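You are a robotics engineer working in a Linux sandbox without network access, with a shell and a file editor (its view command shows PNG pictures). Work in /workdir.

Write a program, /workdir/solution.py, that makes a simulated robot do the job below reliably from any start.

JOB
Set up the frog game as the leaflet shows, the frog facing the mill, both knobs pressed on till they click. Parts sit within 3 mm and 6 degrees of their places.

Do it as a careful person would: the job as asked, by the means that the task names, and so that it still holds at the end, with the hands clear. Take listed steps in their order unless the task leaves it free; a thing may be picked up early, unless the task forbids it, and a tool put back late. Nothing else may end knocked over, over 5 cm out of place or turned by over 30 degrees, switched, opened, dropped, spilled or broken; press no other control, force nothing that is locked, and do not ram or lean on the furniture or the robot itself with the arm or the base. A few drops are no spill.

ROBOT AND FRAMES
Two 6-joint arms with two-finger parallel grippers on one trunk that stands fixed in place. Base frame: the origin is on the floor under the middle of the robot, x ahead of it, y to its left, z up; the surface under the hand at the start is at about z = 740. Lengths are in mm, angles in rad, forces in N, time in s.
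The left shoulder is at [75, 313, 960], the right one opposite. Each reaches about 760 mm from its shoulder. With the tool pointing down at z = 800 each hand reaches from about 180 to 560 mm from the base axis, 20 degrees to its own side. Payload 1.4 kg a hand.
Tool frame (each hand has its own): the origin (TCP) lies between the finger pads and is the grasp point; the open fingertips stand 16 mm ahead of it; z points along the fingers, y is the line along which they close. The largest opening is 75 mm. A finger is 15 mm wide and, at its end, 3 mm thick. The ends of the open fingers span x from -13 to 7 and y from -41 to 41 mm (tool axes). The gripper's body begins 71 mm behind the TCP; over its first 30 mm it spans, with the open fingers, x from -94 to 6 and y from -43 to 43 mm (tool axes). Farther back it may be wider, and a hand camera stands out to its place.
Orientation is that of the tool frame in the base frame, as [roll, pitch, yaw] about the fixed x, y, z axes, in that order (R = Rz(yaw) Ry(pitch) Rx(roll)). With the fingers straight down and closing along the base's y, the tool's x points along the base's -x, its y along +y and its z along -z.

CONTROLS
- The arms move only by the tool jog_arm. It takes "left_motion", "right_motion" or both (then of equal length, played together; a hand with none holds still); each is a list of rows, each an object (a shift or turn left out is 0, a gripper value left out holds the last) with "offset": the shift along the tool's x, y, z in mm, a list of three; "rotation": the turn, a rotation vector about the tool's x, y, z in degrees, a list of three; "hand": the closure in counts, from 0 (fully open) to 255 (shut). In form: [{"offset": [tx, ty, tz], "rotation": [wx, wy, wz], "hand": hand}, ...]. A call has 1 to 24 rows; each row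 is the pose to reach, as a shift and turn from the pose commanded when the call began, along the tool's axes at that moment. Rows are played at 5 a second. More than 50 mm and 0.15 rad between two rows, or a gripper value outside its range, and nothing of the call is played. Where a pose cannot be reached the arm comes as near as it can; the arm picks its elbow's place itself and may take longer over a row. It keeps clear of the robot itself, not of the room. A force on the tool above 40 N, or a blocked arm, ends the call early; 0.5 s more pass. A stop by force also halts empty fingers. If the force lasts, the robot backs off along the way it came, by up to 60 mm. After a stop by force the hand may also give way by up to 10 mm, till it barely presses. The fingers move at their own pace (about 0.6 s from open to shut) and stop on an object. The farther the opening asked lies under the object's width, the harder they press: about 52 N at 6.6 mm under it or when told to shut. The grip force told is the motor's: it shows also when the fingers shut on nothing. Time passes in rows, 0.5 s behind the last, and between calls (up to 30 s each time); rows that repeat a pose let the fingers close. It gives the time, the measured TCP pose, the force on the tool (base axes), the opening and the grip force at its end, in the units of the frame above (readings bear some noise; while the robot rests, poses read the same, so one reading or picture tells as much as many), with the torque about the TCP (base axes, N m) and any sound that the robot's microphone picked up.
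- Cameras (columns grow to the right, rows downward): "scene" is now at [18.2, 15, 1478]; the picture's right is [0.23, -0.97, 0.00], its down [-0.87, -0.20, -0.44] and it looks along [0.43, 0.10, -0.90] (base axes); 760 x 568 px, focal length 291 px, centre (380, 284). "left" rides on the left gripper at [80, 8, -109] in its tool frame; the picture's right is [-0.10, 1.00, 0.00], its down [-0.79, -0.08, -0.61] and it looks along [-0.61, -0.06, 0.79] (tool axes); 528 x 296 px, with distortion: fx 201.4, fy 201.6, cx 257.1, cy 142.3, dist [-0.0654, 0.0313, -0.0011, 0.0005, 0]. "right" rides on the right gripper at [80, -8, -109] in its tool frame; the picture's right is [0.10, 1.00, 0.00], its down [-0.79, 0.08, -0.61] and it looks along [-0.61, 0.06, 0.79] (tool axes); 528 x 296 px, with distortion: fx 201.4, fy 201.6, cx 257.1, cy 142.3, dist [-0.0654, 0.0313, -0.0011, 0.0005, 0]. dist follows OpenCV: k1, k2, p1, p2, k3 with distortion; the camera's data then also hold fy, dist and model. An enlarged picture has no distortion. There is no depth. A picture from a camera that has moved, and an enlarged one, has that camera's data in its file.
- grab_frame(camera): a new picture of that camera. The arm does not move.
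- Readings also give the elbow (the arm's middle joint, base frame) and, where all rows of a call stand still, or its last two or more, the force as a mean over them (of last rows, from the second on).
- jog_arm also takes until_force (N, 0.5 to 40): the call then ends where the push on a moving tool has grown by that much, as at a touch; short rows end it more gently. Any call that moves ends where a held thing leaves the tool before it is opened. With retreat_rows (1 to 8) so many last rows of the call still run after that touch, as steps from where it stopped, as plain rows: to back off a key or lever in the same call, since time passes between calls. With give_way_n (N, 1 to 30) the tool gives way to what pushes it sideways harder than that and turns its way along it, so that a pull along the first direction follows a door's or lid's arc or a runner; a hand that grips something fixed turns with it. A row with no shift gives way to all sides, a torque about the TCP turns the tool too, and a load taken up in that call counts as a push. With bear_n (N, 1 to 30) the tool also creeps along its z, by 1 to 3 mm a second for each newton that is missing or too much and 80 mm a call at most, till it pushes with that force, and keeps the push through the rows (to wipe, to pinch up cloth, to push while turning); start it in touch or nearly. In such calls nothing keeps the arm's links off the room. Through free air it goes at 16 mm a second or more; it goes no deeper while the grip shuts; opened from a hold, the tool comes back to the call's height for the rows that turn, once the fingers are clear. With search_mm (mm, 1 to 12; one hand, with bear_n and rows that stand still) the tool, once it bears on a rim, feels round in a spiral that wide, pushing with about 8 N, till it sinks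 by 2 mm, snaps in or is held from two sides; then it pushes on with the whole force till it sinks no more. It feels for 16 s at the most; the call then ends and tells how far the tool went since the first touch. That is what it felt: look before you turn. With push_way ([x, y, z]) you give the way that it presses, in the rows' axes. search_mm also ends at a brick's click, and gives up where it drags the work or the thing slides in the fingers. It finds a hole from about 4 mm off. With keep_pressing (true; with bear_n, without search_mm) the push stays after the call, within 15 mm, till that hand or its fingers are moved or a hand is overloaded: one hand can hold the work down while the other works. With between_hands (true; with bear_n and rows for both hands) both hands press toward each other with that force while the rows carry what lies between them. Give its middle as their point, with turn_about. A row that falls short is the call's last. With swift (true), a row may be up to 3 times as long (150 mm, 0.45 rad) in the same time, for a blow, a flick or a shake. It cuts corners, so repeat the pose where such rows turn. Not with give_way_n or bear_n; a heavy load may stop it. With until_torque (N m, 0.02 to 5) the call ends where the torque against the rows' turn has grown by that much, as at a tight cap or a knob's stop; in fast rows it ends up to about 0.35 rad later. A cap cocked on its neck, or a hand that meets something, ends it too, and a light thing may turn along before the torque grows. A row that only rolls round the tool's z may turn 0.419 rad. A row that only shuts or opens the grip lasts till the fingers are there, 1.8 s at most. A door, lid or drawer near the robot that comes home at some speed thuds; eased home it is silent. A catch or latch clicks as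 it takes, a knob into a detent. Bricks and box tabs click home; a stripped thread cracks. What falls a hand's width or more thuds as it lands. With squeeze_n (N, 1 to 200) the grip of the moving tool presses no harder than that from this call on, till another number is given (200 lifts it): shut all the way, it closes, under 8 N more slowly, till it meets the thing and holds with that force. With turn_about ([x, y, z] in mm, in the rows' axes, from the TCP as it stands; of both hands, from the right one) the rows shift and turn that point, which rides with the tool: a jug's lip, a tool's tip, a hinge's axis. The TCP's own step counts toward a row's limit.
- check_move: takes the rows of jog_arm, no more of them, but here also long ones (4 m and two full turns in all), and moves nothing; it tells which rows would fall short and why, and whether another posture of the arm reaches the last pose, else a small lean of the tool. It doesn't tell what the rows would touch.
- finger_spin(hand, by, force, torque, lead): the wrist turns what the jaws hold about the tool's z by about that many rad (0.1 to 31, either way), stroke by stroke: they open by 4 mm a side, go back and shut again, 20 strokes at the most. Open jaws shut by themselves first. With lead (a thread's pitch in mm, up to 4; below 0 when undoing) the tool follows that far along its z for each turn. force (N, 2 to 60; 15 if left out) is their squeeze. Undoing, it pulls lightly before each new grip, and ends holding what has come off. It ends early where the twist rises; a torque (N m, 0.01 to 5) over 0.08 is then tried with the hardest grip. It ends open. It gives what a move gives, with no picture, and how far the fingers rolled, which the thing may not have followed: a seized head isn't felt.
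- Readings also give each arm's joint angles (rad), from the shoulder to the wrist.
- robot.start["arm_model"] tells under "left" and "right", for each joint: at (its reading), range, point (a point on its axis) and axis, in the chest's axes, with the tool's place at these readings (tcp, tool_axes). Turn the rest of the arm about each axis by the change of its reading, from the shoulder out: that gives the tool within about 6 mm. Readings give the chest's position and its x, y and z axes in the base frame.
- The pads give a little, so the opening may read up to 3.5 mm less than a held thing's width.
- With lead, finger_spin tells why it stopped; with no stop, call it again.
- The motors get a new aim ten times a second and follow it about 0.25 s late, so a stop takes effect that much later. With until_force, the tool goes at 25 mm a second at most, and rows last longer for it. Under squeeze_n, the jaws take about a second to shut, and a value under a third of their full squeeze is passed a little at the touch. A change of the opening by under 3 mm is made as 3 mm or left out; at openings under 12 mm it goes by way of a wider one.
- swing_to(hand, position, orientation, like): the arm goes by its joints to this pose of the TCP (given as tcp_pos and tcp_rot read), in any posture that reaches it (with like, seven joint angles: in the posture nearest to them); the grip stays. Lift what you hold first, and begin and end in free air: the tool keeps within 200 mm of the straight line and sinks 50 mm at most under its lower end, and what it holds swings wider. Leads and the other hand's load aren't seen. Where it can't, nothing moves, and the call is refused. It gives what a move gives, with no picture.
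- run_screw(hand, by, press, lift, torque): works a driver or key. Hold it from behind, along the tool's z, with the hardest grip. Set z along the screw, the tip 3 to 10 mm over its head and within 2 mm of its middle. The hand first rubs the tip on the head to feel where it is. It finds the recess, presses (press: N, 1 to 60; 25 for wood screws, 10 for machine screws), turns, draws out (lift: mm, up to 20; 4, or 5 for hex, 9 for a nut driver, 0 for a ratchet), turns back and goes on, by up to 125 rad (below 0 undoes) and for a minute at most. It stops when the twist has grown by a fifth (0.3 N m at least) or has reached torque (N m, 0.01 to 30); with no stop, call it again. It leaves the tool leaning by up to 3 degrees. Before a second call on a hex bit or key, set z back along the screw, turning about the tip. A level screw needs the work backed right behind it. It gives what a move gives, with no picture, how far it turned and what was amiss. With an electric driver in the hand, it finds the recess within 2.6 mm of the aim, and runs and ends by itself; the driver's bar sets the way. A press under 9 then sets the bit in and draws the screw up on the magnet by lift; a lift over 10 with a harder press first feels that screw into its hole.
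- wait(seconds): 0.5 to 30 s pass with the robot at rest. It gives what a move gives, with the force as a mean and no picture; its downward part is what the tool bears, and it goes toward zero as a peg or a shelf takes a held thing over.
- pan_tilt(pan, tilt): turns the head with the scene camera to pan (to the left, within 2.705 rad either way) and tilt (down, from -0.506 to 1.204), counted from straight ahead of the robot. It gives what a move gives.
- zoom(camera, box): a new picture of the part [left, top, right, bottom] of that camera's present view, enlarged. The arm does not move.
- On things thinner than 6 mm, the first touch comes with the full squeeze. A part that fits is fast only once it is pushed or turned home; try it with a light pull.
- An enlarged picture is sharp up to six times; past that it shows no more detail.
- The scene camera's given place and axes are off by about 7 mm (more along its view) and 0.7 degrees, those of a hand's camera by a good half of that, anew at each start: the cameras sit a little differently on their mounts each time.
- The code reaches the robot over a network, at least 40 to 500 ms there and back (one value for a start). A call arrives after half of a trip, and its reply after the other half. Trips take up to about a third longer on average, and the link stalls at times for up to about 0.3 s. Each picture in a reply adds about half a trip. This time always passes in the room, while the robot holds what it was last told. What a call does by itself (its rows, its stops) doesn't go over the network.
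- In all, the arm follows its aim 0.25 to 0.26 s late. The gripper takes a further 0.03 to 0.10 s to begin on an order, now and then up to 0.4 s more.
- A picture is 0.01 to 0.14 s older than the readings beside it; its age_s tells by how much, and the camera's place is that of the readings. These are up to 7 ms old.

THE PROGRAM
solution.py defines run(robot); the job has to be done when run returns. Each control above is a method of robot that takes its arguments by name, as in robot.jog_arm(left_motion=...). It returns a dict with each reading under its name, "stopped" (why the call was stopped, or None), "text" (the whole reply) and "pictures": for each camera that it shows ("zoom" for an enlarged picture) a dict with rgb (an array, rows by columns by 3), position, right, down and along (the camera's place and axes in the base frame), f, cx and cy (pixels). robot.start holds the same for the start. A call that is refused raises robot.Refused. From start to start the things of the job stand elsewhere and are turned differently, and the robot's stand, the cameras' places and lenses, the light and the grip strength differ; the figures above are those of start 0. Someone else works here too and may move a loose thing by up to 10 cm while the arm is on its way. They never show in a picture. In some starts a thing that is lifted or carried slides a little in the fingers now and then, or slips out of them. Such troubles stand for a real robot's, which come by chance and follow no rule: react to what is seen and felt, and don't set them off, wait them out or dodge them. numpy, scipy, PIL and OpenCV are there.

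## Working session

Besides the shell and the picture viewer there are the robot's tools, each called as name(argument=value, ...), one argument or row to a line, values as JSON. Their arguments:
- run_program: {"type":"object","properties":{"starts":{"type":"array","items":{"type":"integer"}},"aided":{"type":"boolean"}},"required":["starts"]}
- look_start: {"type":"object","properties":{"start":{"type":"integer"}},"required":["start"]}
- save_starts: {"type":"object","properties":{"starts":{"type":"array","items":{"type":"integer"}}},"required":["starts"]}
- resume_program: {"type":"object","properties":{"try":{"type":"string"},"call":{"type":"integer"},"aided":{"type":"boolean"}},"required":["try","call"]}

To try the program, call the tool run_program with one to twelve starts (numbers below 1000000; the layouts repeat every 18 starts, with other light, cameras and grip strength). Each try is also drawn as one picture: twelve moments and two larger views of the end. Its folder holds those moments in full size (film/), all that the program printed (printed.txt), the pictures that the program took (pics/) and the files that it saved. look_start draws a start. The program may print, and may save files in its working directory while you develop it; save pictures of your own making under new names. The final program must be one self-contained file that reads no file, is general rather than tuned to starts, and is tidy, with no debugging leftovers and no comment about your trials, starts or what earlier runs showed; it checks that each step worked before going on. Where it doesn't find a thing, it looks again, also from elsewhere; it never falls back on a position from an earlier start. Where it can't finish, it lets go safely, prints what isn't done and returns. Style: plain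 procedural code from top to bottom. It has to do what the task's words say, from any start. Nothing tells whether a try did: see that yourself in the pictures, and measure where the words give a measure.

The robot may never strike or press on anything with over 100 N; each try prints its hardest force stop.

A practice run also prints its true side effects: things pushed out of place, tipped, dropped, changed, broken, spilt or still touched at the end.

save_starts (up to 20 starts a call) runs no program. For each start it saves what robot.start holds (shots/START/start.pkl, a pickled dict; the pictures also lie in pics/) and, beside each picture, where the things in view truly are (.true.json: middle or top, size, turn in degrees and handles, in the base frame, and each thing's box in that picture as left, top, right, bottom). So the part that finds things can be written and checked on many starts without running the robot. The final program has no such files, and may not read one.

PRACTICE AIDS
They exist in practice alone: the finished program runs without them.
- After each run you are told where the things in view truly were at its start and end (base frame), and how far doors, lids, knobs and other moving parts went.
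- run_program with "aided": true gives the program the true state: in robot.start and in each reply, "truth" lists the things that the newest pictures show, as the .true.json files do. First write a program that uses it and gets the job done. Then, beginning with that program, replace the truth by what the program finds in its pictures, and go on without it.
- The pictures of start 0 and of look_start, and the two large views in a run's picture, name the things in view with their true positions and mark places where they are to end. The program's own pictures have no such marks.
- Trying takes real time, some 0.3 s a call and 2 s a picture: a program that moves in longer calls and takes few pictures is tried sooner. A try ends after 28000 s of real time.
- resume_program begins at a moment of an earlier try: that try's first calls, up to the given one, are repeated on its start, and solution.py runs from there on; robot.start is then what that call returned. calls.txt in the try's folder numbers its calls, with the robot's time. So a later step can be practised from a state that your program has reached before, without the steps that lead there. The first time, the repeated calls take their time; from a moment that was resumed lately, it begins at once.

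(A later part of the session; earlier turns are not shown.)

```bash
cd /workdir; cat src/i_handle.py src/y_dev.py src/z_run.py; cat dev/lg.sh dev/ed.py dev/lib.py
```

```text
# ---------------------------------------------------------------- taking parts and putting them down

def holds_something(hand):
    arm = ARMS[hand]
    return arm["opening"] > max(2, arm["width"] - 25)


def measure_hold(hand, scene_too=False):
    """Finds out from pictures how the part sits in the hand: about as before, or clearly otherwise after a slip."""
    arm = ARMS[hand]
    part = arm["part"]
    if not holds_something(hand):
        raise Setback("the %s is not in the hand" % part["name"])
    views = [hand_view(hand, corners_of(part))] + ([scene_view(corners_of(part))] if scene_too else [])
    tool, fits = tool_at(hand), []
    wobble = 2.5 if part["name"] in ("frog", "knob", "wheel") else 0.7
    for size, rough, handicap in ((1, False, 0), (1, True, 0.01), (3, True, 0.05), (10, True, 0.1)):
        if not fits or max(fits)[0] < 0.9 - 2 * handicap:
            spread = spread_of((1.3 * size, 0.7, 1.3 * size), (wobble, max(wobble, 1.5 * size), wobble), tool)
            frame, share = fit_part(part, tool @ arm["hold"], views, spread, tool[:3, 3], rough)
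            fits.append((share - handicap, len(fits), frame))
    share, _, frame = max(fits)
    for view in views: keep_picture(part["name"], view, bodies_of(part, frame), in_the_way(view, part))
    log("hold", part["name"], [f[0] for f in fits], arm["opening"], twist_between(arm["hold"], inverse(tool) @ frame) * [1, 1, 1, 57, 57, 57], truth_of(part, frame))
    if share < 0.4:
        raise Setback("the %s does not sit in the hand as it should" % part["name"])
    arm["hold"], part["pose"] = inverse(tool) @ frame, frame


def take(part, plan):
    hand, start = plan["hand"], plan["ends"][0]
    arm, grip = ARMS[hand], start["frame"] @ plan["hold"]
    travel(hand, shifted(grip, start["exit"]), start["opening"])
    view = hand_view(hand, corners_of(part))
    seen, share = fit_part(part, part["pose"], [view], spread_of((2.5, 2.5, 1.2), (0.4, 0.4, 2.5)))
    keep_picture(part["name"], view, bodies_of(part, seen), in_the_way(view, part))
    log("approach", part["name"], share, twist_between(part["pose"], seen) * [1, 1, 1, 57, 57, 57])
    if share < 0.45:
        part["pose"] = None
        raise Setback("the %s is no longer where it was seen" % part["name"])
    grip = seen @ inverse(part["pose"]) @ grip
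    arm["leaving"] = start
    move(hand, [shifted(grip, 0.4 * start["exit"])])
    settle(hand, shifted(grip, 0.4 * start["exit"]), 2)
    move(hand, [grip], 8)
    settle(hand, grip, 1.6)
    # The shutting fingers centre the part and turn it flat; in their own plane it stays where it is.
    miss = twist_between(np.eye(4), inverse(tool_at(hand)) @ grip) * (1, 0, 1, 0, 1, 0)
    set_fingers(hand, 0)
    if abs(arm["opening"] - plan["width"] + 1) > 5:
        raise Setback("the fingers did not get the %s as planned" % part["name"])
    part.update(place=None, taken=part["pose"])
    arm.update(part=part, hold=motion(miss, np.zeros(3)) @ inverse(plan["hold"]), width=plan["width"], leaving=None)
    move(hand, [shifted(grip, 12 * Z), shifted(grip, 40 * Z)], 8)
    measure_hold(hand)


def tool_for(hand, frame):
    return frame @ inverse(ARMS[hand]["hold"])


def bring(hand, frame, points, within=1.0):
    """Takes the held part straight to a pose and lets it rest there, with these points of it that near to their places."""
    move(hand, [tool_for(hand, frame)], 8)
    settle(hand, tool_for(hand, frame), within, apply(ARMS[hand]["hold"], points), 5)


def lead(hand, steps, point=ORIGIN, pace=3.0):
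    """Leads the held part through pairs of a pose and the force with which a point of it is to push."""
    play({hand: paced(hand, [pushing(hand, tool_for(hand, frame), force, apply(frame, point)) for frame, force in steps], pace)})


def let_go(hand, end):
    """Eases the hand, opens it and takes it away from the part."""
    arm = ARMS[hand]
    tool = tool_at(hand)
    play({hand: paced(hand, [pushing(hand, tool)], 4)})
    arm.update(part=None, leaving=end)
    back_off(hand)


def back_off(hand):
    end, tool = ARMS[hand]["leaving"], tool_at(hand)
    set_fingers(hand, end["opening"])
    near = paced(hand, straight(hand, [shifted(tool, 0.3 * end["exit"])], tool), 7)
    play({hand: near + straight(hand, [shifted(tool, end["exit"])], shifted(tool, 0.3 * end["exit"]))})
    ARMS[hand]["leaving"] = None


def set_down(hand, end, sure=True):
    part, frame = ARMS[hand]["part"], end["frame"]
    travel(hand, tool_for(hand, shifted(frame, 30 * Z)))
    if sure:
        measure_hold(hand)
    bring(hand, shifted(frame, 5 * Z), part["kind"]["hull"]["corners"], 2)
    lead(hand, [(shifted(frame, -Z), -1.5 * Z)])
    let_go(hand, end)
    part["pose"] = frame


# ---------------------------------------------------------------- fitting parts into the game

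def hover(hand, frame):
    """Carries the part to a pose near its place, and looks at both from there."""
    travel(hand, tool_for(hand, frame))
    settle(hand, tool_for(hand, frame), 2.5)
    look_again(hand)


def look_again(hand):
    sight_board(hand)
    measure_hold(hand, True)


def poise(hand, frame, points, within=1.0):
    """Lets the held part rest at a pose, and checks by sight that it has not slid in the fingers meanwhile."""
    arm = ARMS[hand]
    for _ in range(4):
        if not landing(hand, [arm["target"]], arm["rise"], False):
            raise Setback("the %s sits askew in the hand" % arm["part"]["name"])
        bring(hand, frame, points, within)
        before = apply(arm["hold"], points)
        measure_hold(hand, True)
        if np.linalg.norm(apply(arm["hold"], points) - before, axis=1).max() < 1.8:
            return


def miss_of(hand, frame, point=ORIGIN):
    """Where a point of the held part is, counted from where this pose of the part has it."""
    return apply(ARMS[hand]["part"]["pose"], point) - apply(frame, point)


def tilted(rim, foot, corner, shares, back=0.0, depth=0.0, twist=0.0):
    """A part's pose over its socket with one corner of its foot lowest, that far back from the socket's corner and that deep."""
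    slopes = np.multiply(shares, 0.05 + 1.4 / np.array(foot[1])) * corner
    return rim @ pose(np.r_[-back * corner, -depth]) @ motion((0, 0, 0, -slopes[1], slopes[0], twist), np.r_[corner * foot[0], 0])


def best_corners(hand, rim):
    """The foot's corners, the one first at which the arm has the most room to tilt the part."""
    arm = ARMS[hand]
    points, bodies, options = hand_points(hand, arm["opening"]), obstacles(arm["part"]), []
    for corner in np.array([(1, 1), (-1, -1), (1, -1), (-1, 1)]):
        tools = [tool_for(hand, tilted(rim, arm["part"]["kind"]["foot"], corner, 1, 3, depth)) for depth in (5, -14)]
        options.append((min(clearance(apply(tools[0], points), bodies, 10), reach(hand, np.array(tools))[1].min() / 3), corner))
    options.sort(key=lambda option: -option[0])
    log("corners", options)
    return [corner for room, corner in options if room > min(3, options[0][0] - 0.1)]


def sink(hand, target, step, force, wiggle):
    """Lets the held part down to its place in steps, so that it never pushes hard; returns whether it got there."""
    height, stuck = miss_of(hand, target)[2], 0
    while stuck < 2 and (height > 0.8 or stuck == 0):
        frame = shifted(target, max(0, height - step) * Z)
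        twists = (wiggle, -wiggle, 0) if stuck else (0,)
        lead(hand, [(frame @ pose(rotation=rot_z(twist)), -force * (1 + stuck) * Z) for twist in twists], pace=4)
        before, height = height, miss_of(hand, target)[2]
        log("sink", miss_of(hand, target), np.degrees(twist_between(target, ARMS[hand]["part"]["pose"])[3:]), ARMS[hand]["force"])
        stuck = stuck + 1 if before - height < 1.2 or height < 0.8 else 0
    lead(hand, [(shifted(target, max(0, height) * Z), -0.7 * Z)])
    measure_hold(hand, True)
    log("rests", miss_of(hand, target), np.degrees(twist_between(target, ARMS[hand]["part"]["pose"])[3:]))
    return miss_of(hand, target)[2] < 3


def into_socket(hand, target):
    """Dips one corner of the foot into the socket, slides it against both walls there, and rights the part as it sinks."""
    foot = ARMS[hand]["part"]["kind"]["foot"]
    rim = shifted(target, (WORLD["board"][2, 3] - target[2, 3]) * Z)
    corners = best_corners(hand, rim)
    dip = min((0.05 + 1.4 / size) * (size - 2.5) for size in foot[1])
    hover(hand, tilted(rim, foot, corners[0], 1, 3, -14))
    for corner in (corners * 4)[:4]:
        point, walls, away = np.r_[corner * foot[0], 0], rim[:3, :2] * corner, -0.025 * corner[0] * corner[1]
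        poise(hand, tilted(rim, foot, corner, 1, 3, -4), [point, -point])
        log("dip", corner, miss_of(hand, rim, point))
        lead(hand, [(tilted(rim, foot, corner, 1, 3, dip), force) for force in (0 * Z, -0.8 * Z)])
        log("dipped", miss_of(hand, rim, point))
        # Each step: the shares of the tilt, how much deeper, the twist, and the pushes toward both walls and down.
        into_corner = [(1, 0, 0, 2.6, 0.5, 0.8), (1, 0, 0, 0.8, 2.6, 0.8), (1, 0.5, 0, 2.4, 0.8, 1.2), (1, 2, 0, 0.8, 0.8, 2)]
        along_wall = [((1, 0), 0, away, 0.3, 0.7, 1), ((1, 0), 1, away, 0.3, 0.3, 1.5), ((1, 0), 1, -away, 1.5, 0.3, 1.5), ((1, 0), 2, 0, 0.7, 0, 2)]
        for steps in (into_corner, along_wall):
            depth = max(dip - 1, -miss_of(hand, rim, point)[2])
            if steps is into_corner or depth < dip + 2.5 or foot[1][1] < 2 * foot[0][1]:
                lead(hand, [(tilted(rim, foot, corner, shares, 0, depth + deeper, twist), walls @ push - down * Z)
                            for shares, deeper, twist, *push, down in steps], point)
                log("slid", miss_of(hand, rim, point), np.degrees(twist_between(rim, ARMS[hand]["part"]["pose"])[3:]))
        if sink(hand, target, 3.5, 2.5, 0.03):
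            return
        lead(hand, [(ARMS[hand]["part"]["pose"], 0 * Z), (shifted(rim, 8 * Z), 0 * Z)], pace=5)
        look_again(hand)
    raise Setback("the %s does not go into its socket" % ARMS[hand]["part"]["name"])


def enter(hand, above, below, point, nudges):
    """Lowers the held part lightly from one pose to another till a point of it gets there, if need be a little aside."""
    for nudge in nudges:
        poise(hand, shifted(above, nudge), [point], 0.9)
        log("above", nudge, miss_of(hand, above, point))
        lead(hand, [(shifted(below, nudge), -0.5 * Z)], point, 2.0)
        log("below", miss_of(hand, below, point))
        measure_hold(hand, True)
        log("below", miss_of(hand, below, point))
        if miss_of(hand, below, point)[2] < 0.45 * (apply(above, point) - apply(below, point))[2]:
            return
        lead(hand, [(shifted(above, nudge), 0 * Z)])
        look_again(hand)
    raise Setback("the %s does not go in" % ARMS[hand]["part"]["name"])


def rest_on(hand, target, step, force):
    if not sink(hand, target, step, force, 0.01):
        raise Setback("the %s does not go all the way down" % ARMS[hand]["part"]["name"])


def into_forks(hand, target):
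    hover(hand, shifted(target, 28 * Z))
    across = WORLD["board"][:3, 1]
    enter(hand, shifted(target, 18 * Z), shifted(target, 7 * Z), ORIGIN, [0 * across, 0 * across, 1.5 * across, -1.5 * across])
    rest_on(hand, target, 4, 1)


def into_grooves(hand, target):
    """Sets a panel's ends into their posts' grooves, one after the other, and lets it down."""
    back = ARMS[hand]["part"]["name"] == "back panel"
    end = 135 * Y * np.sign(tool_for(hand, np.eye(4))[1, 0]) * -1 if back else 95 * X
    along = target[:3, :3] @ unit(end)
    across, tops = np.cross(Z, along), np.array([TALL, TALL if back else SHORT]) - POST_DEPTH

    def held(first, second, shift):
        slope = (second - first) / (2 * np.linalg.norm(end))
        return motion(np.r_[first * Z + shift * along, slope * across], apply(target, end)) @ target

    high = max(tops[0] + 3, tops[1] + 17)
    hover(hand, held(tops[0] + 15, high + 12, -2))
    enter(hand, held(tops[0] + 3, high, -2), held(tops[0] - 6, high - 9, -2), end,
          [0 * across, 0 * across, 1.5 * across, -1.5 * across, -1.5 * along])
    low = min(tops[0] - 8, tops[1] + 3)
    move(hand, [tool_for(hand, held(low + 2, tops[1] + 5, 0))], 5)
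    look_again(hand)
    enter(hand, held(low, tops[1] + 3, 0.8), held(low - 5, tops[1] - 6, 0.8), -end,
          [0 * along, 1.2 * along, along + 1.5 * across, along - 1.5 * across, 2.5 * along])
    rest_on(hand, target, 10, 1.5)


def onto_peg(hand, target):
    hover(hand, shifted(target, 20 * Z))
    poise(hand, shifted(target, 12 * Z), [ORIGIN], 0.7)
    log("above", miss_of(hand, target, (0, 0, 0)))
    WORLD["heard"] = ""
    for height, force in ((7, 0), (4, 0.5), (2, 2), (0, 5), (0, 10), (0, 15), (0, 20), (0, 26), (0, 2)):
        lead(hand, [(shifted(target, height * Z), -force * Z)], pace=2.5)
        log("press", height, force, miss_of(hand, target, (0, 0, 0)), np.degrees(twist_between(target, ARMS[hand]["part"]["pose"])[3:]), ARMS[hand]["force"])
    measure_hold(hand, True)


FITTINGS = {"wheel": (into_forks, 35), "back panel": (into_grooves, 108), "side panel": (into_grooves, 102), "knob": (onto_peg, 25)}


def work_on(name, place):
    """One move toward filling a place of the game: a part goes into it, or is set down where it can be taken better."""
    fitting, rise = FITTINGS.get(name, (into_socket, 35))
    parts = [part for part in known_parts() if part["name"] == name and part["place"] is None]
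    if not parts:
        raise Setback("no %s is to be seen" % name)
    part = min(parts, key=lambda part: (not part.get("turned"), np.linalg.norm(part["pose"][:3, 3] - (WORLD["board"] @ place)[:3, 3])))
    if not look_closer(part):
        part["pose"] = None
        raise Setback("the %s is no longer where it was seen" % name)
    plan = plan_move(part, WORLD["board"] @ place, rise)
    if not plan:
        raise Setback("there is no way to take the %s to its place" % name)
    hand = plan["hand"]
    log("PLAN", name, hand, plan["cost"], plan["final"], plan["width"], plan["hold"][:3, 3], plan["hold"][:3, 2] * 10, [e["opening"] for e in plan["ends"]])
    take(part, plan)
    end = landing(hand, [plan["ends"][1]["frame"]], rise if plan["final"] else 30)
    if not end:
        raise Setback("the %s sits askew in the hand" % name)
    if plan["final"]:
        ARMS[hand].update(target=end["frame"], rise=rise)
        fitting(hand, end["frame"])
        let_go(hand, landing(hand, [end["frame"]], 0, False) or end)
        part.update(pose=end["frame"], place=place)
    else:
        set_down(hand, end)
        part["turned"] = True
    park(hand)
    follow_board()
    if not look_closer(part):
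        part.update(pose=None, place=None)


def clear_path():
    """Sets aside the parts that lie where the board is to slide."""
    length = WORLD["board"][0, 3] - WORK_X
    swept = (solid([box((-BOARD_HALF[0] - length - 25, BOARD_HALF[0]), (-BOARD_HALF[1] - 5, BOARD_HALF[1] + 5), (-40, 40))], 60), WORLD["board"])
    for part in known_parts():
        if part["place"] is None and clearance(apply(part["pose"], part["kind"]["points"]), [swept], 25, 0) < 10:
            plan = plan_aside(part, [swept])
            if not plan:
                raise Setback("the %s is in the board's way and cannot be moved" % part["name"])
            log("ASIDE", part["name"], plan["ends"][1]["frame"][:3, 3])
            take(part, plan)
            set_down(plan["hand"], plan["ends"][1])
            park(plan["hand"])

import os, pickle, time, traceback
DEV = {"file": None, "t0": time.time(), "calls": 0, "truth": [], "pictures": 0, "time": 0}


def log(*items):
    def show(item):
        if isinstance(item, np.ndarray):
            return np.array2string(item, precision=1, suppress_small=True, max_line_width=250)
        if isinstance(item, (list, tuple)):
            return "(" + " ".join(map(show, item)) + ")"
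        return "%.2f" % item if isinstance(item, (float, np.floating)) else str(item)
    print("%d" % DEV["calls"], *map(show, items), file=DEV["file"], flush=True)


def keep_picture(name, view, bodies, others):
    if DEV["file"] is None:
        return
    im = np.ascontiguousarray((np.clip(view["rgb"], 0, 1) ** 0.8 * 255).astype(np.uint8)[..., ::-1])
    for k in range(len(bodies)):
        points = seen_edges(view, bodies, k, others, 500)[0]
        for u in project(view, points)[0]:
            cv2.circle(im, (int(u[0] * 16), int(u[1] * 16)), 8, (255, 255, 0), -1, cv2.LINE_AA, 4)
    cv2.imwrite("fit_%03d_%s_%s.jpg" % (DEV["calls"], view["camera"], name.replace(" ", "")), im)


def truth_of(part, frame):
    names = {"frog": "cast frog", "mill": "mill frame", "wheel": "paddle wheel", "knob": "post knob"}
    middle = apply(frame, part["kind"]["hull"]["middle"])
    things = [t for t in DEV["truth"] if t["name"] == names.get(part["name"], part["name"])]
    boards = [t for t in DEV["truth"] if t["name"] == "game board"]
    if not things:
        return ""
    thing = min(things, key=lambda t: np.linalg.norm(middle - t["centre"]))
    offset = WORLD["board"][:3, 3] - 17 * Z - boards[0]["centre"] if boards else DEV.get("offset", 0)
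    DEV["offset"] = offset
    return ["truth", middle - offset - thing["centre"]]


class Counted:
    def __init__(self, robot):
        self.robot, self.Refused, self.start = robot, robot.Refused, robot.start

    def __getattr__(self, name):
        def call(**arguments):
            DEV["calls"] += 1
            reply = getattr(self.robot, name)(**arguments)
            DEV["truth"] = reply.get("truth") or DEV["truth"]
            DEV["time"] = reply.get("time", DEV["time"])
            return reply
        return call


def checkpoint():
    state = {"calls": DEV["calls"], "world": {k: v for k, v in WORLD.items() if k != "robot"}, "arms": ARMS,
             "parts": [{k: v for k, v in part.items() if k != "kind"} for part in PARTS]}
    state["world"]["overview"] = dict(WORLD["overview"], rgb=None, maps={})
    pickle.dump(state, open("state_%d.pkl" % DEV["calls"], "wb"))
    log("CHECKPOINT", DEV["time"], time.time() - DEV["t0"], time.process_time())


def restore(robot):
    if robot.start.get("time", 0) < 1 and "left_tcp_pos" in robot.start:
        return False
    state = pickle.load(open(open("/workdir/dev/resume.txt").read().strip(), "rb"))
    DEV["calls"] = state["calls"]
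    WORLD.update(state["world"], robot=robot)
    ARMS.update(state["arms"])
    PARTS[:] = [dict(part, kind=KINDS[part["name"]]) for part in state["parts"]]
    for part in PARTS:
        if part["place"] is not None:
            part["place"] = next(p for p in part["kind"]["places"] if np.allclose(p, part["place"]))
    return True


# ---------------------------------------------------------------- the job

def open_places():
    return [(name, place) for name, kind in KINDS.items() for place in kind["places"] if not any(part["place"] is place for part in PARTS)]


def put_down(hand):
    """Leaves the held part on a free spot of the table, upright if the hold allows; a panel goes back into the rack."""
    part = ARMS[hand]["part"]
    lift = np.clip(TABLE + (135 if "panel" in part["name"] else 70) - corners_of(part)[:, 2].min(), 20, 100)
    move(hand, [shifted(tool_at(hand), lift * Z)], 6)
    end = landing(hand, [part["taken"]], 30) if "panel" in part["name"] else None
    for rests in (part["kind"]["rests"][:1], part["kind"]["rests"][1:]):
        end = end or landing(hand, [shifted(stance, spot) for spot in free_spots(part) for stance in stances_of(part["kind"], rests)], 30)
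    if not end:
        raise Setback("there is no place to put the %s down" % part["name"])
    set_down(hand, end, False)


def recover():
    """After a setback: puts down what a hand holds, and takes both hands out of the way."""
    for hand, arm in ARMS.items():
        if arm["part"] and holds_something(hand):
            put_down(hand)
        elif arm["part"]:
            arm["part"]["pose"] = None
            arm.update(part=None, leaving={"opening": 10, "exit": 50 * Z})
        if arm["leaving"]:
            back_off(hand)
        park(hand)


def run(robot):
    DEV["file"] = open("log.txt", "w")
    robot = Counted(robot)
    try:
        if not restore(robot):
            get_ready(robot)
            survey()
            for hand in SIDES:
                learn_arm(hand)
                park(hand)
            checkpoint()
        setbacks = 0
        while open_places() and setbacks < 5:
            try:
                look_over()
                if WORLD["board"][0, 3] > WORK_X + 25:
                    clear_path()
                    pull_board()
                else:
                    work_on(*open_places()[0])
            except Setback as setback:
                log("SETBACK", setback)
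                setbacks += 1
                recover()
            checkpoint()
        look_over()
        push_board()
        look_over()
    except Exception:
        log(traceback.format_exc()[-500:])
# lg.sh RUN [grep -v pattern] : compact log
grep -v -E "${2:-confirm|settled|sight|follow|slide|CHECK|corners|closer}" /workdir/runs/$1/log.txt | sed 's/  */ /g; s/\[ /[/g; s/ \]/]/g; s/\. / /g; s/-0\([] ]\)/0\1/g' | cut -c1-${3:-150}
def sub(path, old, new, count=1):
    path='/workdir/src/'+path
    s=open(path).read()
    assert s.count(old)>=1, (path, old)
    open(path,'w').write(s.replace(old,new) if count==0 else s.replace(old,new,count))
def swap(path, name, text):
    """replace the function called name by text"""
    import re
    path='/workdir/src/'+path
    s=open(path).read()
    a=s.index('def %s('%name)
    m=re.search(r'\n\n\n(?=\S)|\n\n(?=# ---)',s[a:])
    b=a+m.start() if m else len(s.rstrip('\n'))
    open(path,'w').write(s[:a]+text.strip('\n')+s[b:])
import glob,sys,pickle,json,time
import numpy as np
np.set_printoptions(precision=2,suppress=True,linewidth=200)
for _f in sorted(glob.glob('/workdir/src/[a-y]_*.py')): exec(compile(open(_f).read(),_f,'exec'))
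def pic_of(r): return list(r['pictures'].values())[0]
def load_pic(path):
    j=json.load(open(path[:-4]+'.json')); j={k:(np.array(v) if isinstance(v,list) else v) for k,v in j.items()}
    j['rgb']=cv2.imread(path)[...,::-1]; return j
def undist(p):
    if 'dist' not in p: return p
    K=np.array([[p['f'],0,p['cx']-.5],[0,p['fy'],p['cy']-.5],[0,0,1]]); K2=K.copy(); K2[1,1]=p['f']
    q=dict(p); q['rgb']=cv2.undistort(np.ascontiguousarray(p['rgb']),K,np.array(p['dist']),None,K2); return q
def draw(view,bodies,others=[],scale=2,crop=None,raw=None):
    im=(np.clip(view['rgb'],0,1)**0.8*255).astype(np.uint8)[...,::-1]
    im=cv2.resize(im,None,fx=scale,fy=scale,interpolation=cv2.INTER_CUBIC); allp=[]
    for k in range(len(bodies)):
        P,n,o=seen_edges(view,bodies,k,others,1500)
        if not len(P): continue
        U=(project(view,P)[0]+.5)*scale-.5; allp.append(U)
        for u,oo in zip(U,o): cv2.circle(im,(int(u[0]*16),int(u[1]*16)),12,(255,255,0) if oo else (255,0,255),-1,cv2.LINE_AA,4)
    if crop and allp:
        U=np.vstack(allp); c=(U.min(0)+U.max(0))/2
        im=cv2.getRectSubPix(im,crop,(float(int(c[0])),float(int(c[1]))))
    return im
def sheet(ims,cols,path='/workdir/dev/m.png',w=None):
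    if w: ims=[cv2.resize(i,(w,int(i.shape[0]*w/i.shape[1])),interpolation=cv2.INTER_AREA) for i in ims]
    H=max(i.shape[0] for i in ims);W=max(i.shape[1] for i in ims)
    out=np.zeros((H*((len(ims)+cols-1)//cols),W*cols,3),np.uint8)
    for k,i in enumerate(ims): out[k//cols*H:k//cols*H+i.shape[0],k%cols*W:k%cols*W+i.shape[1]]=i
    cv2.imwrite(path,out)
def tcp_of(r,h): return pose(r[h+'_tcp_pos'],Rotation.from_euler('xyz',r[h+'_tcp_rot']).as_matrix())
def scatter(x,y,c=None,size=(240,170),xl=None,yl=None,title=''):
    im=np.full((size[1],size[0],3),255,np.uint8); xl=xl or max(np.abs(x).max(),1e-9); yl=yl or max(np.abs(y).max(),1e-9)
    cv2.line(im,(size[0]//2,0),(size[0]//2,size[1]),(200,200,200)); cv2.line(im,(0,size[1]//2),(size[0],size[1]//2),(200,200,200)); cv2.rectangle(im,(0,0),(size[0]-1,size[1]-1),(0,0,0))
    for k,(a,b) in enumerate(zip(x,y)): cv2.circle(im,(int(size[0]/2*(1+.95*a/xl)),int(size[1]/2*(1-.95*b/yl))),2,[(200,0,0),(0,0,220),(0,160,0)][0 if c is None else int(c[k])],-1)
    cv2.putText(im,'%s x%.3g y%.3g'%(title,xl,yl),(3,12),0,.4,(0,0,0)); return im
```

```bash
cd /workdir; grep -n -E "PLAN|SETBACK|HEARD|Error|Setback" runs/014_start3/log.txt | cut -c1-170 | sed 's/  */ /g' | tail -22; echo; grep -n -E "PLAN|SETBACK|HEARD|Error|Setback" runs/014_start5/log.txt | cut -c1-170 | sed 's/  */ /g'| tail -12; echo; grep -n -E "PLAN|SETBACK|HEARD|Error|Setback" runs/014_start0/log.txt | cut -c1-170 | sed 's/  */ /g'| tail -12
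```

```text
68:111 PLAN frog right 1.90 True 39 [-11.8 0. 40.3] [ 5.3 0. -8.5] (61 61)
91:147 PLAN mill right 1.03 True 60 [-2.5 0. 39.7] [ 1.4 0. -9.9] (75.00 75.00)
113:179 PLAN wheel right 1.71 True 27 [-0. 3.5 16.6] [ 0. -1.4 -9.9] (49 49)
135:216 PLAN bridge right 0.70 True 18 [-0. 2.5 50.7] [ 0. -1.4 -9.9] (40 40)
160:256 PLAN bridge right 6.05 True 64 [-6.6 0. 33. ] [ 4.4 0. -9. ] (75.00 75.00)
183:289 PLAN tall post left 10.12 True 24 [-4.5 0. 80.1] [ 8.8 0. -4.7] (46 46)
206:324 PLAN tall post left 1.57 True 24 [-2.1 0. 47.9] [ 0.3 0. -10. ] (46 46)
229:358 PLAN short post left 0.79 True 24 [-2.9 0. 53.4] [ 2.4 0. -9.7] (46 46)
287:440 SETBACK the short post does not go into its socket
292:452 PLAN short post left 2.49 True 24 [-1.7 0. 54.1] [ -0.7 0. -10. ] (46 46)
316:487 PLAN short post left 0.67 True 24 [-2.5 0. 53.7] [ 1.4 0. -9.9] (46 46)
340:521 PLAN back panel left 2.33 True 6 [-0. 34. 73.9] [ 0. -6.2 -7.9] (28 28)
376:574 PLAN side panel left 3.75 True 6 [-4.2 0. 47.5] [ 6.9 0. -7.2] (28 28)
417:643 SETBACK the side panel does not go all the way down
422:655 PLAN side panel left 3.72 True 6 [-4.2 0. 47.5] [ 6.9 0. -7.2] (28 28)
460:720 SETBACK the side panel does not go all the way down
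465:731 PLAN side panel left 3.73 True 6 [-4.2 0. 47.5] [ 6.9 0. -7.2] (28 28)
498:782 SETBACK the side panel does not go all the way down
503:793 PLAN side panel left 3.72 True 6 [-4.2 0. 47.5] [ 6.9 0. -7.2] (28 28)
537:838 SETBACK the side panel does not go all the way down

285:412 PLAN back panel left 2.72 True 6 [-0. 34. 73.9] [ 0. -6.2 -7.9] (28 28)
321:464 PLAN side panel left 3.79 True 6 [-4.3 0. 47. ] [ 7.7 0. -6.4] (28 28)
356:521 PLAN side panel left 0.48 True 6 [-2.9 0. 49.4] [ 2.4 0. -9.7] (28 28)
394:573 PLAN knob right 5.07 True 27 [-8.3 0. 25.4] [ 6.2 0. -7.9] (49 49)
415:608 HEARD thud
423:617 PLAN knob left 4.03 True 27 [-8.3 0. 25.4] [ 6.2 0. -7.9] (49 49)
440:639 HEARD snap
451:654 PLAN knob left 1.62 True 27 [-4.6 0. 28.2] [ 2.4 0. -9.7] (49 49)
484:710 PLAN side panel right 0.50 True 6 [17.1 0. 54. ] [ 2.4 0. -9.7] (28 28)
489:718 SETBACK the right arm has no free way
497: raise Setback("the %s arm has no free way" % hand)
498:<run_path>.Setback: the right arm has no free way

393:592 PLAN side panel left 3.85 True 6 [-4.3 0. 47. ] [ 7.7 0. -6.4] (28 28)
427:643 SETBACK the side panel does not go all the way down
432:656 PLAN side panel left 3.84 True 6 [-4.3 0. 47. ] [ 7.7 0. -6.4] (28 28)
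473:726 PLAN side panel left 0.50 True 6 [-2.9 0. 49.4] [ 2.4 0. -9.7] (28 28)
509:774 PLAN knob right 5.34 True 27 [-9.1 0. 24.5] [ 6.9 0. -7.2] (49 49)
542:831 PLAN knob right 1.72 True 27 [-4.6 0. 28.2] [ 2.4 0. -9.7] (49 49)
558:857 HEARD snap
570:872 PLAN knob right 1.62 True 27 [-4.6 0. 28.2] [ 2.4 0. -9.7] (49 49)
598:913 PLAN knob right 1.31 True 27 [-2.9 0. 21.4] [ 2.4 0. -9.7] (49 49)
613:947 SETBACK the arm stopped: stopped in row 2 (right hand): the force on the tool passed its limit at 42 N (the readings are from after the stop); the commanded pose 
626: raise Setback("there is no place to put the %s down" % part["name"])
627:<run_path>.Setback: there is no place to put the knob down
```

```bash
cd /workdir; sh dev/lg.sh 014_start3 "confirm|settled|sight|follow|slide|CHECK|corners" 170 | awk '$1>=521 && $1<=660'
```

```text
521 closer back panel 0.94 [0.2 0.1 -0.1 0 -0.1 -0.] (0.95 0.94)
521 PLAN back panel left 2.33 True 6 [0 34 73.9] [0 -6.2 -7.9] (28 28)
524 approach back panel 0.93 [-1.4 -0.6 -1.1 -0.6 0.2 0.2]
529 hold back panel (0.93) 5.50 [-0.4 -0.1 -2.2 -0.2 -0.1 -0.1] (truth [-0.8 2.3 1.1])
534 hold back panel (0.84 0.83) 5.50 [0.3 0.2 -1.1 -0.2 -0.2 0.5] (truth [-0.2 0.5 2.2])
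541 hold back panel (0.89) 5.50 [0.6 -0.1 0.3 0 0.1 0.1] (truth [-0.8 0.6 0.9])
541 above [0 0 -0.] [-1 -0.6 0.4]
542 below [-1.5 1.1 -1.1]
544 hold back panel (0.90) 5.50 [-0.4 0 0.2 0 0 0.] (truth [-0.3 0.9 0.9])
544 below [-1.8 -0.1 -0.3]
548 hold back panel (0.89) 5.50 [-0.3 0.1 0 0 0 -0.] (truth [0 0.4 1.5])
552 hold back panel (0.89) 5.50 [0.3 -0.2 -0.1 0 -0.1 -0.] (truth [-0.7 0.2 1.2])
552 above [0 0 0.] [-0.7 -0.7 -0.6]
553 below [-0.8 -0.2 -0.6]
555 hold back panel (0.92) 5.50 [-0.9 -0.4 1.9 0 0.1 0.1] (truth [0.8 0.2 0.4])
555 below [-1.3 -2.2 -1.4]
556 sink [-0.9 3.1 58.3] [1 0.2 0.3] [1.8 -0.8 0.]
557 sink [0.1 3 48.] [0.9 0 0.4] [1 -0.5 -0.2]
558 sink [0.1 2.6 36.5] [0.8 -0.1 0.3] [0 0.1 0.9]
559 sink [0.1 2 25.5] [0.8 -0.2 0.2] [1.8 -0.7 -1.6]
560 sink [0.6 2.7 15.5] [0.6 -0.3 0.2] [0.9 -0.4 -0.1]
561 sink [0.5 2.2 5.] [0.6 -0.3 0.1] [-1.1 0.2 0.1]
562 sink [0.6 1.8 0.4] [0.5 -0.3 0.] [-0.9 -0.6 1.5]
565 hold back panel (0.91) 5.50 [-1.1 0.5 -0.4 -0.2 -0.1 0.4] (truth [0.5 0.7 1.])
565 rests [0.8 -0.2 2.] [-0.2 -0.4 -0.1]
571 closer back panel 0.98 [0.3 -0.5 0 0 0 0.1] (0.79 0.94)
574 closer side panel 0.92 [0.1 0 0 0.1 -0.4 -0.] (0.82 0.93)
574 PLAN side panel left 3.75 True 6 [-4.2 0 47.5] [6.9 0 -7.2] (28 28)
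576 approach side panel 0.97 [-0.3 0.1 -1.1 -0.5 0.2 0.3]
582 hold side panel (0.94) 5.20 [-0.8 -0.7 -2.3 0.4 0.4 0.] (truth [-0.6 2.2 1.5])
586 hold side panel (0.90) 5.20 [-2.4 0.4 -2.2 0.1 -1.6 -1.] (truth [0.6 0.5 3.1])
592 hold side panel (0.84 0.82) 5.20 [2.7 0 -1.2 -0.1 1.4 0.3] (truth [-0.4 1.1 1.6])
596 hold side panel (0.88) 5.20 [-3.3 -0.1 2.9 -0.2 -1.6 -0.] (truth [0.4 0.1 3.1])
604 hold side panel (0.84 0.83) 5.20 [0.4 0.2 -3.8 0.4 -0.1 -0.8] (truth [0.3 1.1 4.6])
609 hold side panel (0.78 0.77 0.74) 5.20 [-1.2 0.1 -1.1 0.1 -0.7 -0.5] (truth [-1.1 2.2 6.8])
609 above [0 0 0.] [-0.6 0.1 2.8]
610 below [-1.2 1.8 -1.7]
612 hold side panel (0.83 0.82) 5.20 [-0.3 0 -0.1 0.1 -0.3 0.] (truth [-0.4 1.3 6.4])
612 below [-1.4 1.2 -0.9]
616 hold side panel (0.81 0.80) 5.20 [0.2 -0.2 0.1 0 0 0.1] (truth [-1 1.7 6.7])
624 hold side panel (0.77 0.76 0.72) 5.20 [-0.2 -0.1 2.2 -0.3 0.1 0.4] (truth [0.2 0.2 5.2])
628 hold side panel (0.80 0.73 0.75) 5.20 [1.4 -0.2 2.5 -0.4 1 0.8] (truth [1.6 -0.9 3.6])
628 above [0 0 0.] [0.1 0 -1.6]
629 below [-1.8 -0.2 0.2]
631 hold side panel (0.54 0.60 0.47 0.42) 5.20 [-1.2 -0.1 2.2 -0.2 -0.4 0.] (truth [2.4 -1 3.4])
631 below [0.4 -0.9 -1.3]
632 sink [0.2 -0.4 27.8] [-0.2 0 0.] [2.4 -3.4 -1.6]
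633 sink [0.2 -1.1 19.8] [-0.4 0 0.] [1 -2.6 0.1]
634 sink [0.4 -1.4 13.5] [-0.4 0 0.] [1.4 0.7 0.6]
635 sink [0.8 -1.7 6.4] [-0.5 0 0.] [0 0 0.8]
636 sink [1 -1.6 4.3] [-0.4 -0.3 0.1] [-0.1 -0.9 3.7]
637 sink [1 -1.6 4.3] [-0.4 -0.3 0.1] [0.1 0 2.9]
638 sink [2.7 -1.3 2.8] [-0.4 -0.8 0.3] [1 -2.3 4.5]
639 sink [3.3 -1 3.6] [-0.1 -0.9 0.4] [0.2 -2.6 3.3]
640 sink [2.7 -0.8 3.] [-0.2 -0.7 0.3] [0.4 -2.1 4.1]
643 hold side panel (0.85 0.84) 5.20 [2.6 0.1 -2.4 0.2 1.1 0.2] (truth [0.7 -0.5 2.])
643 rests [-1.5 -1.7 5.] [-0.2 0.5 0.1]
643 SETBACK the side panel does not go all the way down
655 closer side panel 0.93 [2.8 0 0 0 -0.1 -0.2] (0.83 0.90)
655 PLAN side panel left 3.72 True 6 [-4.2 0 47.5] [6.9 0 -7.2] (28 28)
657 approach side panel 0.97 [0.6 -0.2 -0.3 -0.5 0 0.3]
```

```bash
cd /workdir; sh dev/lg.sh 014_start5 "confirm|settled|sight|follow|slide|CHECK|corners" 170 | awk '$1>=464 && $1<=720'
```

```text
464 closer side panel 0.91 [0.1 0 0 0 -0.3 -0.] (0.77 0.90)
464 PLAN side panel left 3.79 True 6 [-4.3 0 47.] [7.7 0 -6.4] (28 28)
466 approach side panel 0.95 [-0.5 0.5 -1.8 -0.5 0.3 0.3]
472 hold side panel (0.96) 5.10 [-0.4 -1.1 -1.9 0.3 0.6 -0.4] (truth [1.1 1.4 0.4])
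476 hold side panel (0.90) 5.10 [-0.2 0.1 -0.5 -0.1 -0.5 -0.3] (truth [0.7 0.4 1.6])
484 hold side panel (0.92) 5.10 [-0.6 0 0.4 -0.1 -0.2 0.] (truth [1 0.1 2.4])
484 above [0 0 0.] [0.9 -0.2 -1.]
485 below [-2 0.1 0.4]
487 hold side panel (0.79 0.78 0.84) 5.10 [-0.3 -0.1 1 -0.1 0.1 0.2] (truth [1.7 -0.8 0.5])
487 below [-1 -0.2 -0.2]
491 hold side panel (0.82 0.81) 5.10 [2.8 0 -2.3 0.5 1 -0.3] (truth [-0.2 0.7 -0.3])
499 hold side panel (0.86 0.85) 5.10 [-0.3 -0.1 0.5 -0.1 -0.1 0.3] (truth [-0.2 0.5 0.])
499 above [0 0 0.] [0.6 1.1 -1.1]
500 below [-1.1 0.4 -2.7]
502 hold side panel (0.70 0.69 0.67 0.60) 5.10 [-1.6 0.2 0.2 0.1 -0.7 -1.] (truth [-1.1 -0.3 1.7])
502 below [-0.3 0.1 -2.7]
503 sink [-1.9 1.7 24.] [0 0.4 -0.3] [-1 2.6 0.6]
504 sink [-1.1 1.1 12.2] [-0.1 0.3 -0.3] [1.4 0 0.6]
505 sink [-0.9 0.3 1.7] [-0.3 0.2 -0.3] [-0.3 -0.8 2.1]
506 sink [-0.5 0.2 0.9] [-0.3 0 -0.2] [-0.4 0.4 2.3]
507 sink [0.2 0.5 0.1] [0.3 -0.3 -0.1] [-0.8 -0.1 2.7]
510 hold side panel (0.88 0.91) 5.10 [1 -0.8 -0.5 0.1 0 0.6] (truth [0.3 0.3 0.3])
510 rests [0.4 -0.6 0.3] [0.2 -0.7 -0.6]
517 closer side panel 0.50 [-0.3 -0.1 0 0 0 -0.4] (0.38 0.80)
520 closer side panel 0.48 [-0.4 -0.1 0 0 0 -0.4] (0.37 0.80)
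521 closer side panel 0.89 [0.2 0 -0.1 0.1 -0.2 -0.] (0.96 0.90)
521 PLAN side panel left 0.48 True 6 [-2.9 0 49.4] [2.4 0 -9.7] (28 28)
523 approach side panel 0.95 [-1.1 -0.2 -0.8 -0.8 0.1 0.]
529 hold side panel (0.91) 5.10 [0.3 -0.8 0.1 0 0.1 -0.3] (truth [0.7 0.9 -0.3])
533 hold side panel (0.82 0.82) 5.10 [-0.6 1.1 -1.9 -0.3 0.1 -0.1] (truth [0.4 0.8 1.2])
538 hold side panel (0.80 0.79 0.75) 5.10 [0.1 -0.1 1.2 0 0.2 0.] (truth [0.5 1 0.9])
538 above [0 0 0.] [-0.3 -0.3 -1.6]
539 below [-1.5 0 -1.5]
541 hold side panel (0.80 0.79 0.75) 5.10 [-0.2 0.1 -0.8 0 -0.2 -0.] (truth [0.1 0.5 0.9])
541 below [-1.6 0.2 -0.2]
545 hold side panel (0.79 0.78 0.73) 5.10 [0.4 -0.4 0.9 0.1 0 0.] (truth [0.6 1 0.3])
548 hold side panel (0.77 0.76 0.68) 5.10 [-0.3 0.3 -2.5 0 -0.1 -0.] (truth [-0.8 0.5 2.])
551 hold side panel (0.78 0.77 0.74) 5.10 [-0.3 -0.1 0.8 0 -0.2 0.] (truth [-0.2 0.5 2.])
551 above [0 0 0.] [0.6 0.5 -1.7]
552 below [0.2 0 -1.1]
554 hold side panel (0.74 0.65 0.61) 5.10 [0.2 0.5 -2 -0.2 -0.1 0.] (truth [-0.9 -0.5 4.6])
554 below [-0.5 0.6 0.6]
555 sink [-1.4 1.9 27.4] [0.6 0 0.3] [-1.3 0.6 -0.6]
556 sink [-0.8 2 16.1] [0.4 -0.1 0.3] [-2.5 0.1 0.3]
557 sink [0.2 1.8 5.3] [0.3 -0.2 0.3] [-0.1 -0.5 0.7]
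558 sink [-0.4 1.9 2.6] [0.4 -0.2 0.3] [0.9 -0.3 14.]
559 sink [-0.5 1.8 2.6] [0.3 -0.2 0.3] [-0.1 -0.4 13.7]
560 sink [-0.6 2 2.4] [0.5 0 0.3] [-1.6 0.9 14.6]
563 hold side panel (0.93) 5.10 [0.2 -0.4 4.3 -0.2 0 0.1] (truth [0.2 0.9 -0.9])
563 rests [0.7 1.3 -0.9] [0.5 -0.1 0.3]
569 closer side panel 0.98 [0 0.5 0 0 0 0.1] (1.00 0.79)
572 closer side panel 0.48 [-0.3 -0.1 0 0 0 -0.4] (0.37 0.80)
573 closer knob 0.66 [-0.1 0.4 0.1 0 -0.6 0.4] (0.99 1.00)
573 PLAN knob right 5.07 True 27 [-8.3 0 25.4] [6.2 0 -7.9] (49 49)
576 approach knob 0.64 [-1.3 -2 -1.7 0.1 0 1.1]
582 hold knob (0.54 0.45 0.43 0.36) 25.70 [-2.5 0.8 3.7 -0.8 0.6 1.1] (truth [4.5 1 -1.8])
586 hold knob (0.59 0.58 0.45 0.45) 25.70 [0 -0.1 0.8 0.1 1.7 1.2] (truth [3.5 3.8 -1.3])
594 hold knob (0.60 0.59 0.49 0.45) 25.70 [-0.1 0.1 0.2 -0.4 -0.1 -0.3] (truth [2.6 4.6 -0.4])
594 above [-0.1 0.4 11.1]
595 press 7 0 [-0.2 0.3 9.5] [0 0 0.4] [0.8 0.2 0.7]
596 press 4 0.50 [1.7 2.7 8.2] [0.8 -0.8 0.5] [2.2 1.5 3.1]
597 press 2 2 [3.8 2.4 6.8] [0.8 -1.1 0.3] [-2.2 -2.7 3.6]
598 press 0 5 [3.1 2.4 5.1] [0.8 -1.1 0.3] [-3.1 -2.8 7.6]
599 press 0 10 [2.8 1.7 2.5] [0.6 -1.1 0.4] [-1.5 0.2 14.9]
600 press 0 15 [-6.5 -10 -9.5] [-2.2 1 -0.3] [-1.2 -1.8 20.2]
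601 press 0 20 [-9.2 -14 -15.] [-3.3 1.8 -0.2] [-1.6 -1.1 23.6]
602 press 0 26 [-34.1 -41.2 -47.8] [-9.7 7.8 -0.1] [0.1 -0.2 0.3]
604 press 0 2 [-5.4 -5.5 -6.9] [-1.4 1.2 0.2] [3.3 3.4 -0.1]
606 hold knob (0.22 0.27 0.40 0.34) 25.30 [-18.1 -0.6 -3.2 1.5 -15.3 0.1] (truth [7.6 8 3.5])
608 HEARD thud
612 closer knob 0.01 [-0.3 -1.9 0 0 -0.2 0.2] (0.01 0.98)
615 closer side panel 0.46 [-0.5 0 0 0 0 -0.4] (0.35 0.81)
617 closer knob 0.73 [0.2 -0.1 0.1 -0.1 -0.6 -0.5] (1.00 0.98)
617 PLAN knob left 4.03 True 27 [-8.3 0 25.4] [6.2 0 -7.9] (49 49)
620 approach knob 0.72 [0.6 0.5 -2 0.1 -0.2 -1.1]
625 hold knob (0.45 0.59 0.47 0.36) 25.50 [-4.3 -1.2 3.4 1.1 2.3 -0.4] (truth [5.2 0.2 -1.4])
629 hold knob (0.47 0.51 0.35 0.29) 25.50 [2.3 0.1 -4.5 0.7 4.1 -2.2] (truth [1.4 0 -0.7])
632 hold knob (0.46 0.46 0.32 0.29) 25.50 [0.2 0.3 -0.4 0.1 -0.4 0.1] (truth [0.4 -0.2 -0.4])
632 above [-0.4 0.5 12.1]
633 press 7 0 [-0.4 0 8.7] [-0.1 0.2 0.3] [-0.5 0.7 1.3]
634 press 4 0.50 [-1.3 0.4 3.8] [0.1 0.5 0.2] [-1.9 -0.3 0.5]
635 press 2 2 [-2.2 0.9 -0.2] [0.3 0.7 0.3] [-0.5 -0.4 1.7]
636 press 0 5 [-1.9 0.5 -2.] [0.1 0.5 0.2] [-1.5 -0.5 4.8]
637 press 0 10 [-2.9 1.8 -4.5] [0.4 0.8 0.5] [-0.3 -0.7 11.4]
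638 press 0 15 [-4.3 2.3 -6.5] [0.6 0.8 0.4] [0.2 -0.8 17.5]
639 HEARD snap
639 press 0 20 [-9 3.3 -12.1] [0.7 2.3 0.5] [-0.7 0.1 19.5]
640 press 0 26 [-10.8 6.3 -15.6] [1.1 2.5 1.] [0.4 -1.2 24.4]
642 press 0 2 [-2.4 -0.3 -2.4] [0 0.7 0.2] [-1.6 -0.3 1.1]
644 hold knob (0.55 0.47 0.36 0.32) 25.30 [0.4 0.7 0.3 -1.3 0.3 3.] (truth [0.5 1 -1.5])
650 closer knob 0.72 [-3.1 -0.5 0 0.4 -0.7 -1.] (1.00 0.96)
653 closer side panel 0.46 [-0.5 0 0 0 0 -0.4] (0.35 0.81)
654 closer knob 0.74 [0 0 0.1 0.2 -0.4 -0.6] (1.00 0.96)
654 PLAN knob left 1.62 True 27 [-4.6 0 28.2] [2.4 0 -9.7] (49 49)
656 approach knob 0.74 [1 1.5 -0.6 -0.3 -0.1 -1.6]
662 hold knob (0.60 0.58 0.54 0.49) 25.50 [-0.5 -0.3 1.4 0.5 -0.8 2.2] (truth [-2.4 0.3 -0.])
666 hold knob (0.54 0.53 0.49 0.44) 25.50 [-1.3 0.2 2.4 -0.1 -0.3 1.1] (truth [-0.6 0.5 -1.6])
674 hold knob (0.47 0.52 0.49 0.43) 25.50 [1.2 -0.3 -4.4 1.1 -0.7 0.1] (truth [-3.5 0.1 2.5])
682 hold knob (0.34 0.43 0.40 0.34) 25.50 [0.1 0.1 2.6 -0.8 0.1 -1.6] (truth [-4.7 1.3 -2.2])
688 hold knob (0.49 0.46 0.43 0.34) 25.50 [-0.1 0.1 0.3 -0.4 0.5 -0.2] (truth [-5.2 1.8 -2.2])
688 above [0.1 0.6 11.3]
689 press 7 0 [0.6 0.1 10.2] [0.2 -0.3 -0.1] [2.9 -1 15.]
690 press 4 0.50 [2.3 -0.4 9.1] [-0.1 -0.8 -0.1] [2.6 -0.6 18.3]
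691 press 2 2 [3.1 -0.7 8.1] [-0.2 -1.2 -0.1] [2.2 -1.1 20.2]
692 press 0 5 [3.5 -0.3 5.3] [-0.1 -1 -0.1] [-0.5 0.5 22.8]
693 press 0 10 [5.1 -0.2 2.8] [-0.1 -1.3 0.1] [3.2 -0.5 26.6]
694 press 0 15 [5.7 1.2 -1.6] [0.2 -1.3 -0.1] [-0.3 1.3 27.]
695 press 0 20 [6.7 1.6 -3.5] [0.5 -1.6 -0.] [1 0.3 31.7]
696 press 0 26 [7.6 3.8 -11.1] [1.1 -1.3 -0.3] [0.8 -0.6 30.]
697 press 0 2 [-10.2 5.9 -10.6] [1.3 2.7 -0.1] [-0.7 0.7 -1.6]
699 hold knob (0.36 0.37 0.49 0.44) 25.70 [-8 -0.5 -8.3 1.1 -7.5 -3.4] (truth [-0.6 -0.2 -1.4])
705 closer knob 0.73 [-3.3 -0.9 0.1 0.1 -0.5 -0.1] (0.99 0.98)
708 closer side panel 0.43 [-0.1 -0.1 0 0 0 -0.3] (0.33 0.82)
708 lost side panel 0.45 0.84
710 closer side panel 0.93 [-0.6 0 0 -0.1 0 0.] (1.00 0.83)
710 PLAN side panel right 0.50 True 6 [17.1 0 54.] [2.4 0 -9.7] (28 28)
713 approach side panel 0.92 [0.3 -1.5 -0.2 0.7 0 0.1]
718 hold side panel (0.88 0.87) 5.10 [2 -0.5 0.5 -0.5 1.6 -0.6] (truth [2 -0.3 4.7])
718 SETBACK the right arm has no free way
719 e "solution.py", line 1587, in set_down
```

```bash
cd /workdir; cat dev/mont.py; ls runs/014_start3/ | grep -E "fit_(58|59|60|61|62|63|64)" | tr '\n' ' '; cd runs/014_start3; python /workdir/dev/mont.py /workdir/dev/m.png 2 760 fit_609_left_sidepanel.jpg fit_609_scene_sidepanel.jpg fit_631_left_sidepanel.jpg fit_631_scene_sidepanel.jpg
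```

```text
import sys
from PIL import Image
out=sys.argv[1]; cols=int(sys.argv[2]); w=int(sys.argv[3]); fs=sys.argv[4:]
ims=[Image.open(f).convert('RGB') for f in fs]
ims=[i.resize((w,int(i.height*w/i.width)),Image.LANCZOS) for i in ims]
rows=[ims[i:i+cols] for i in range(0,len(ims),cols)]
W=Image.new('RGB',(cols*w,sum(max(i.height for i in r) for r in rows)))
y=0
for r in rows:
    for k,i in enumerate(r): W.paste(i,(k*w,y))
    y+=max(i.height for i in r)
W.save(out)
fit_582_left_sidepanel.jpg fit_584_left_sight.jpg fit_586_left_sidepanel.jpg fit_586_scene_sidepanel.jpg fit_592_left_sidepanel.jpg fit_592_scene_sidepanel.jpg fit_596_left_sidepanel.jpg fit_596_scene_sidepanel.jpg fit_604_left_sidepanel.jpg fit_604_scene_sidepanel.jpg fit_609_left_sidepanel.jpg fit_609_scene_sidepanel.jpg fit_612_left_sidepanel.jpg fit_612_scene_sidepanel.jpg fit_614_left_sight.jpg fit_616_left_sidepanel.jpg fit_616_scene_sidepanel.jpg fit_624_left_sidepanel.jpg fit_624_scene_sidepanel.jpg fit_628_left_sidepanel.jpg fit_628_scene_sidepanel.jpg fit_631_left_sidepanel.jpg fit_631_scene_sidepanel.jpg fit_643_left_sidepanel.jpg fit_643_scene_sidepanel.jpg 
```

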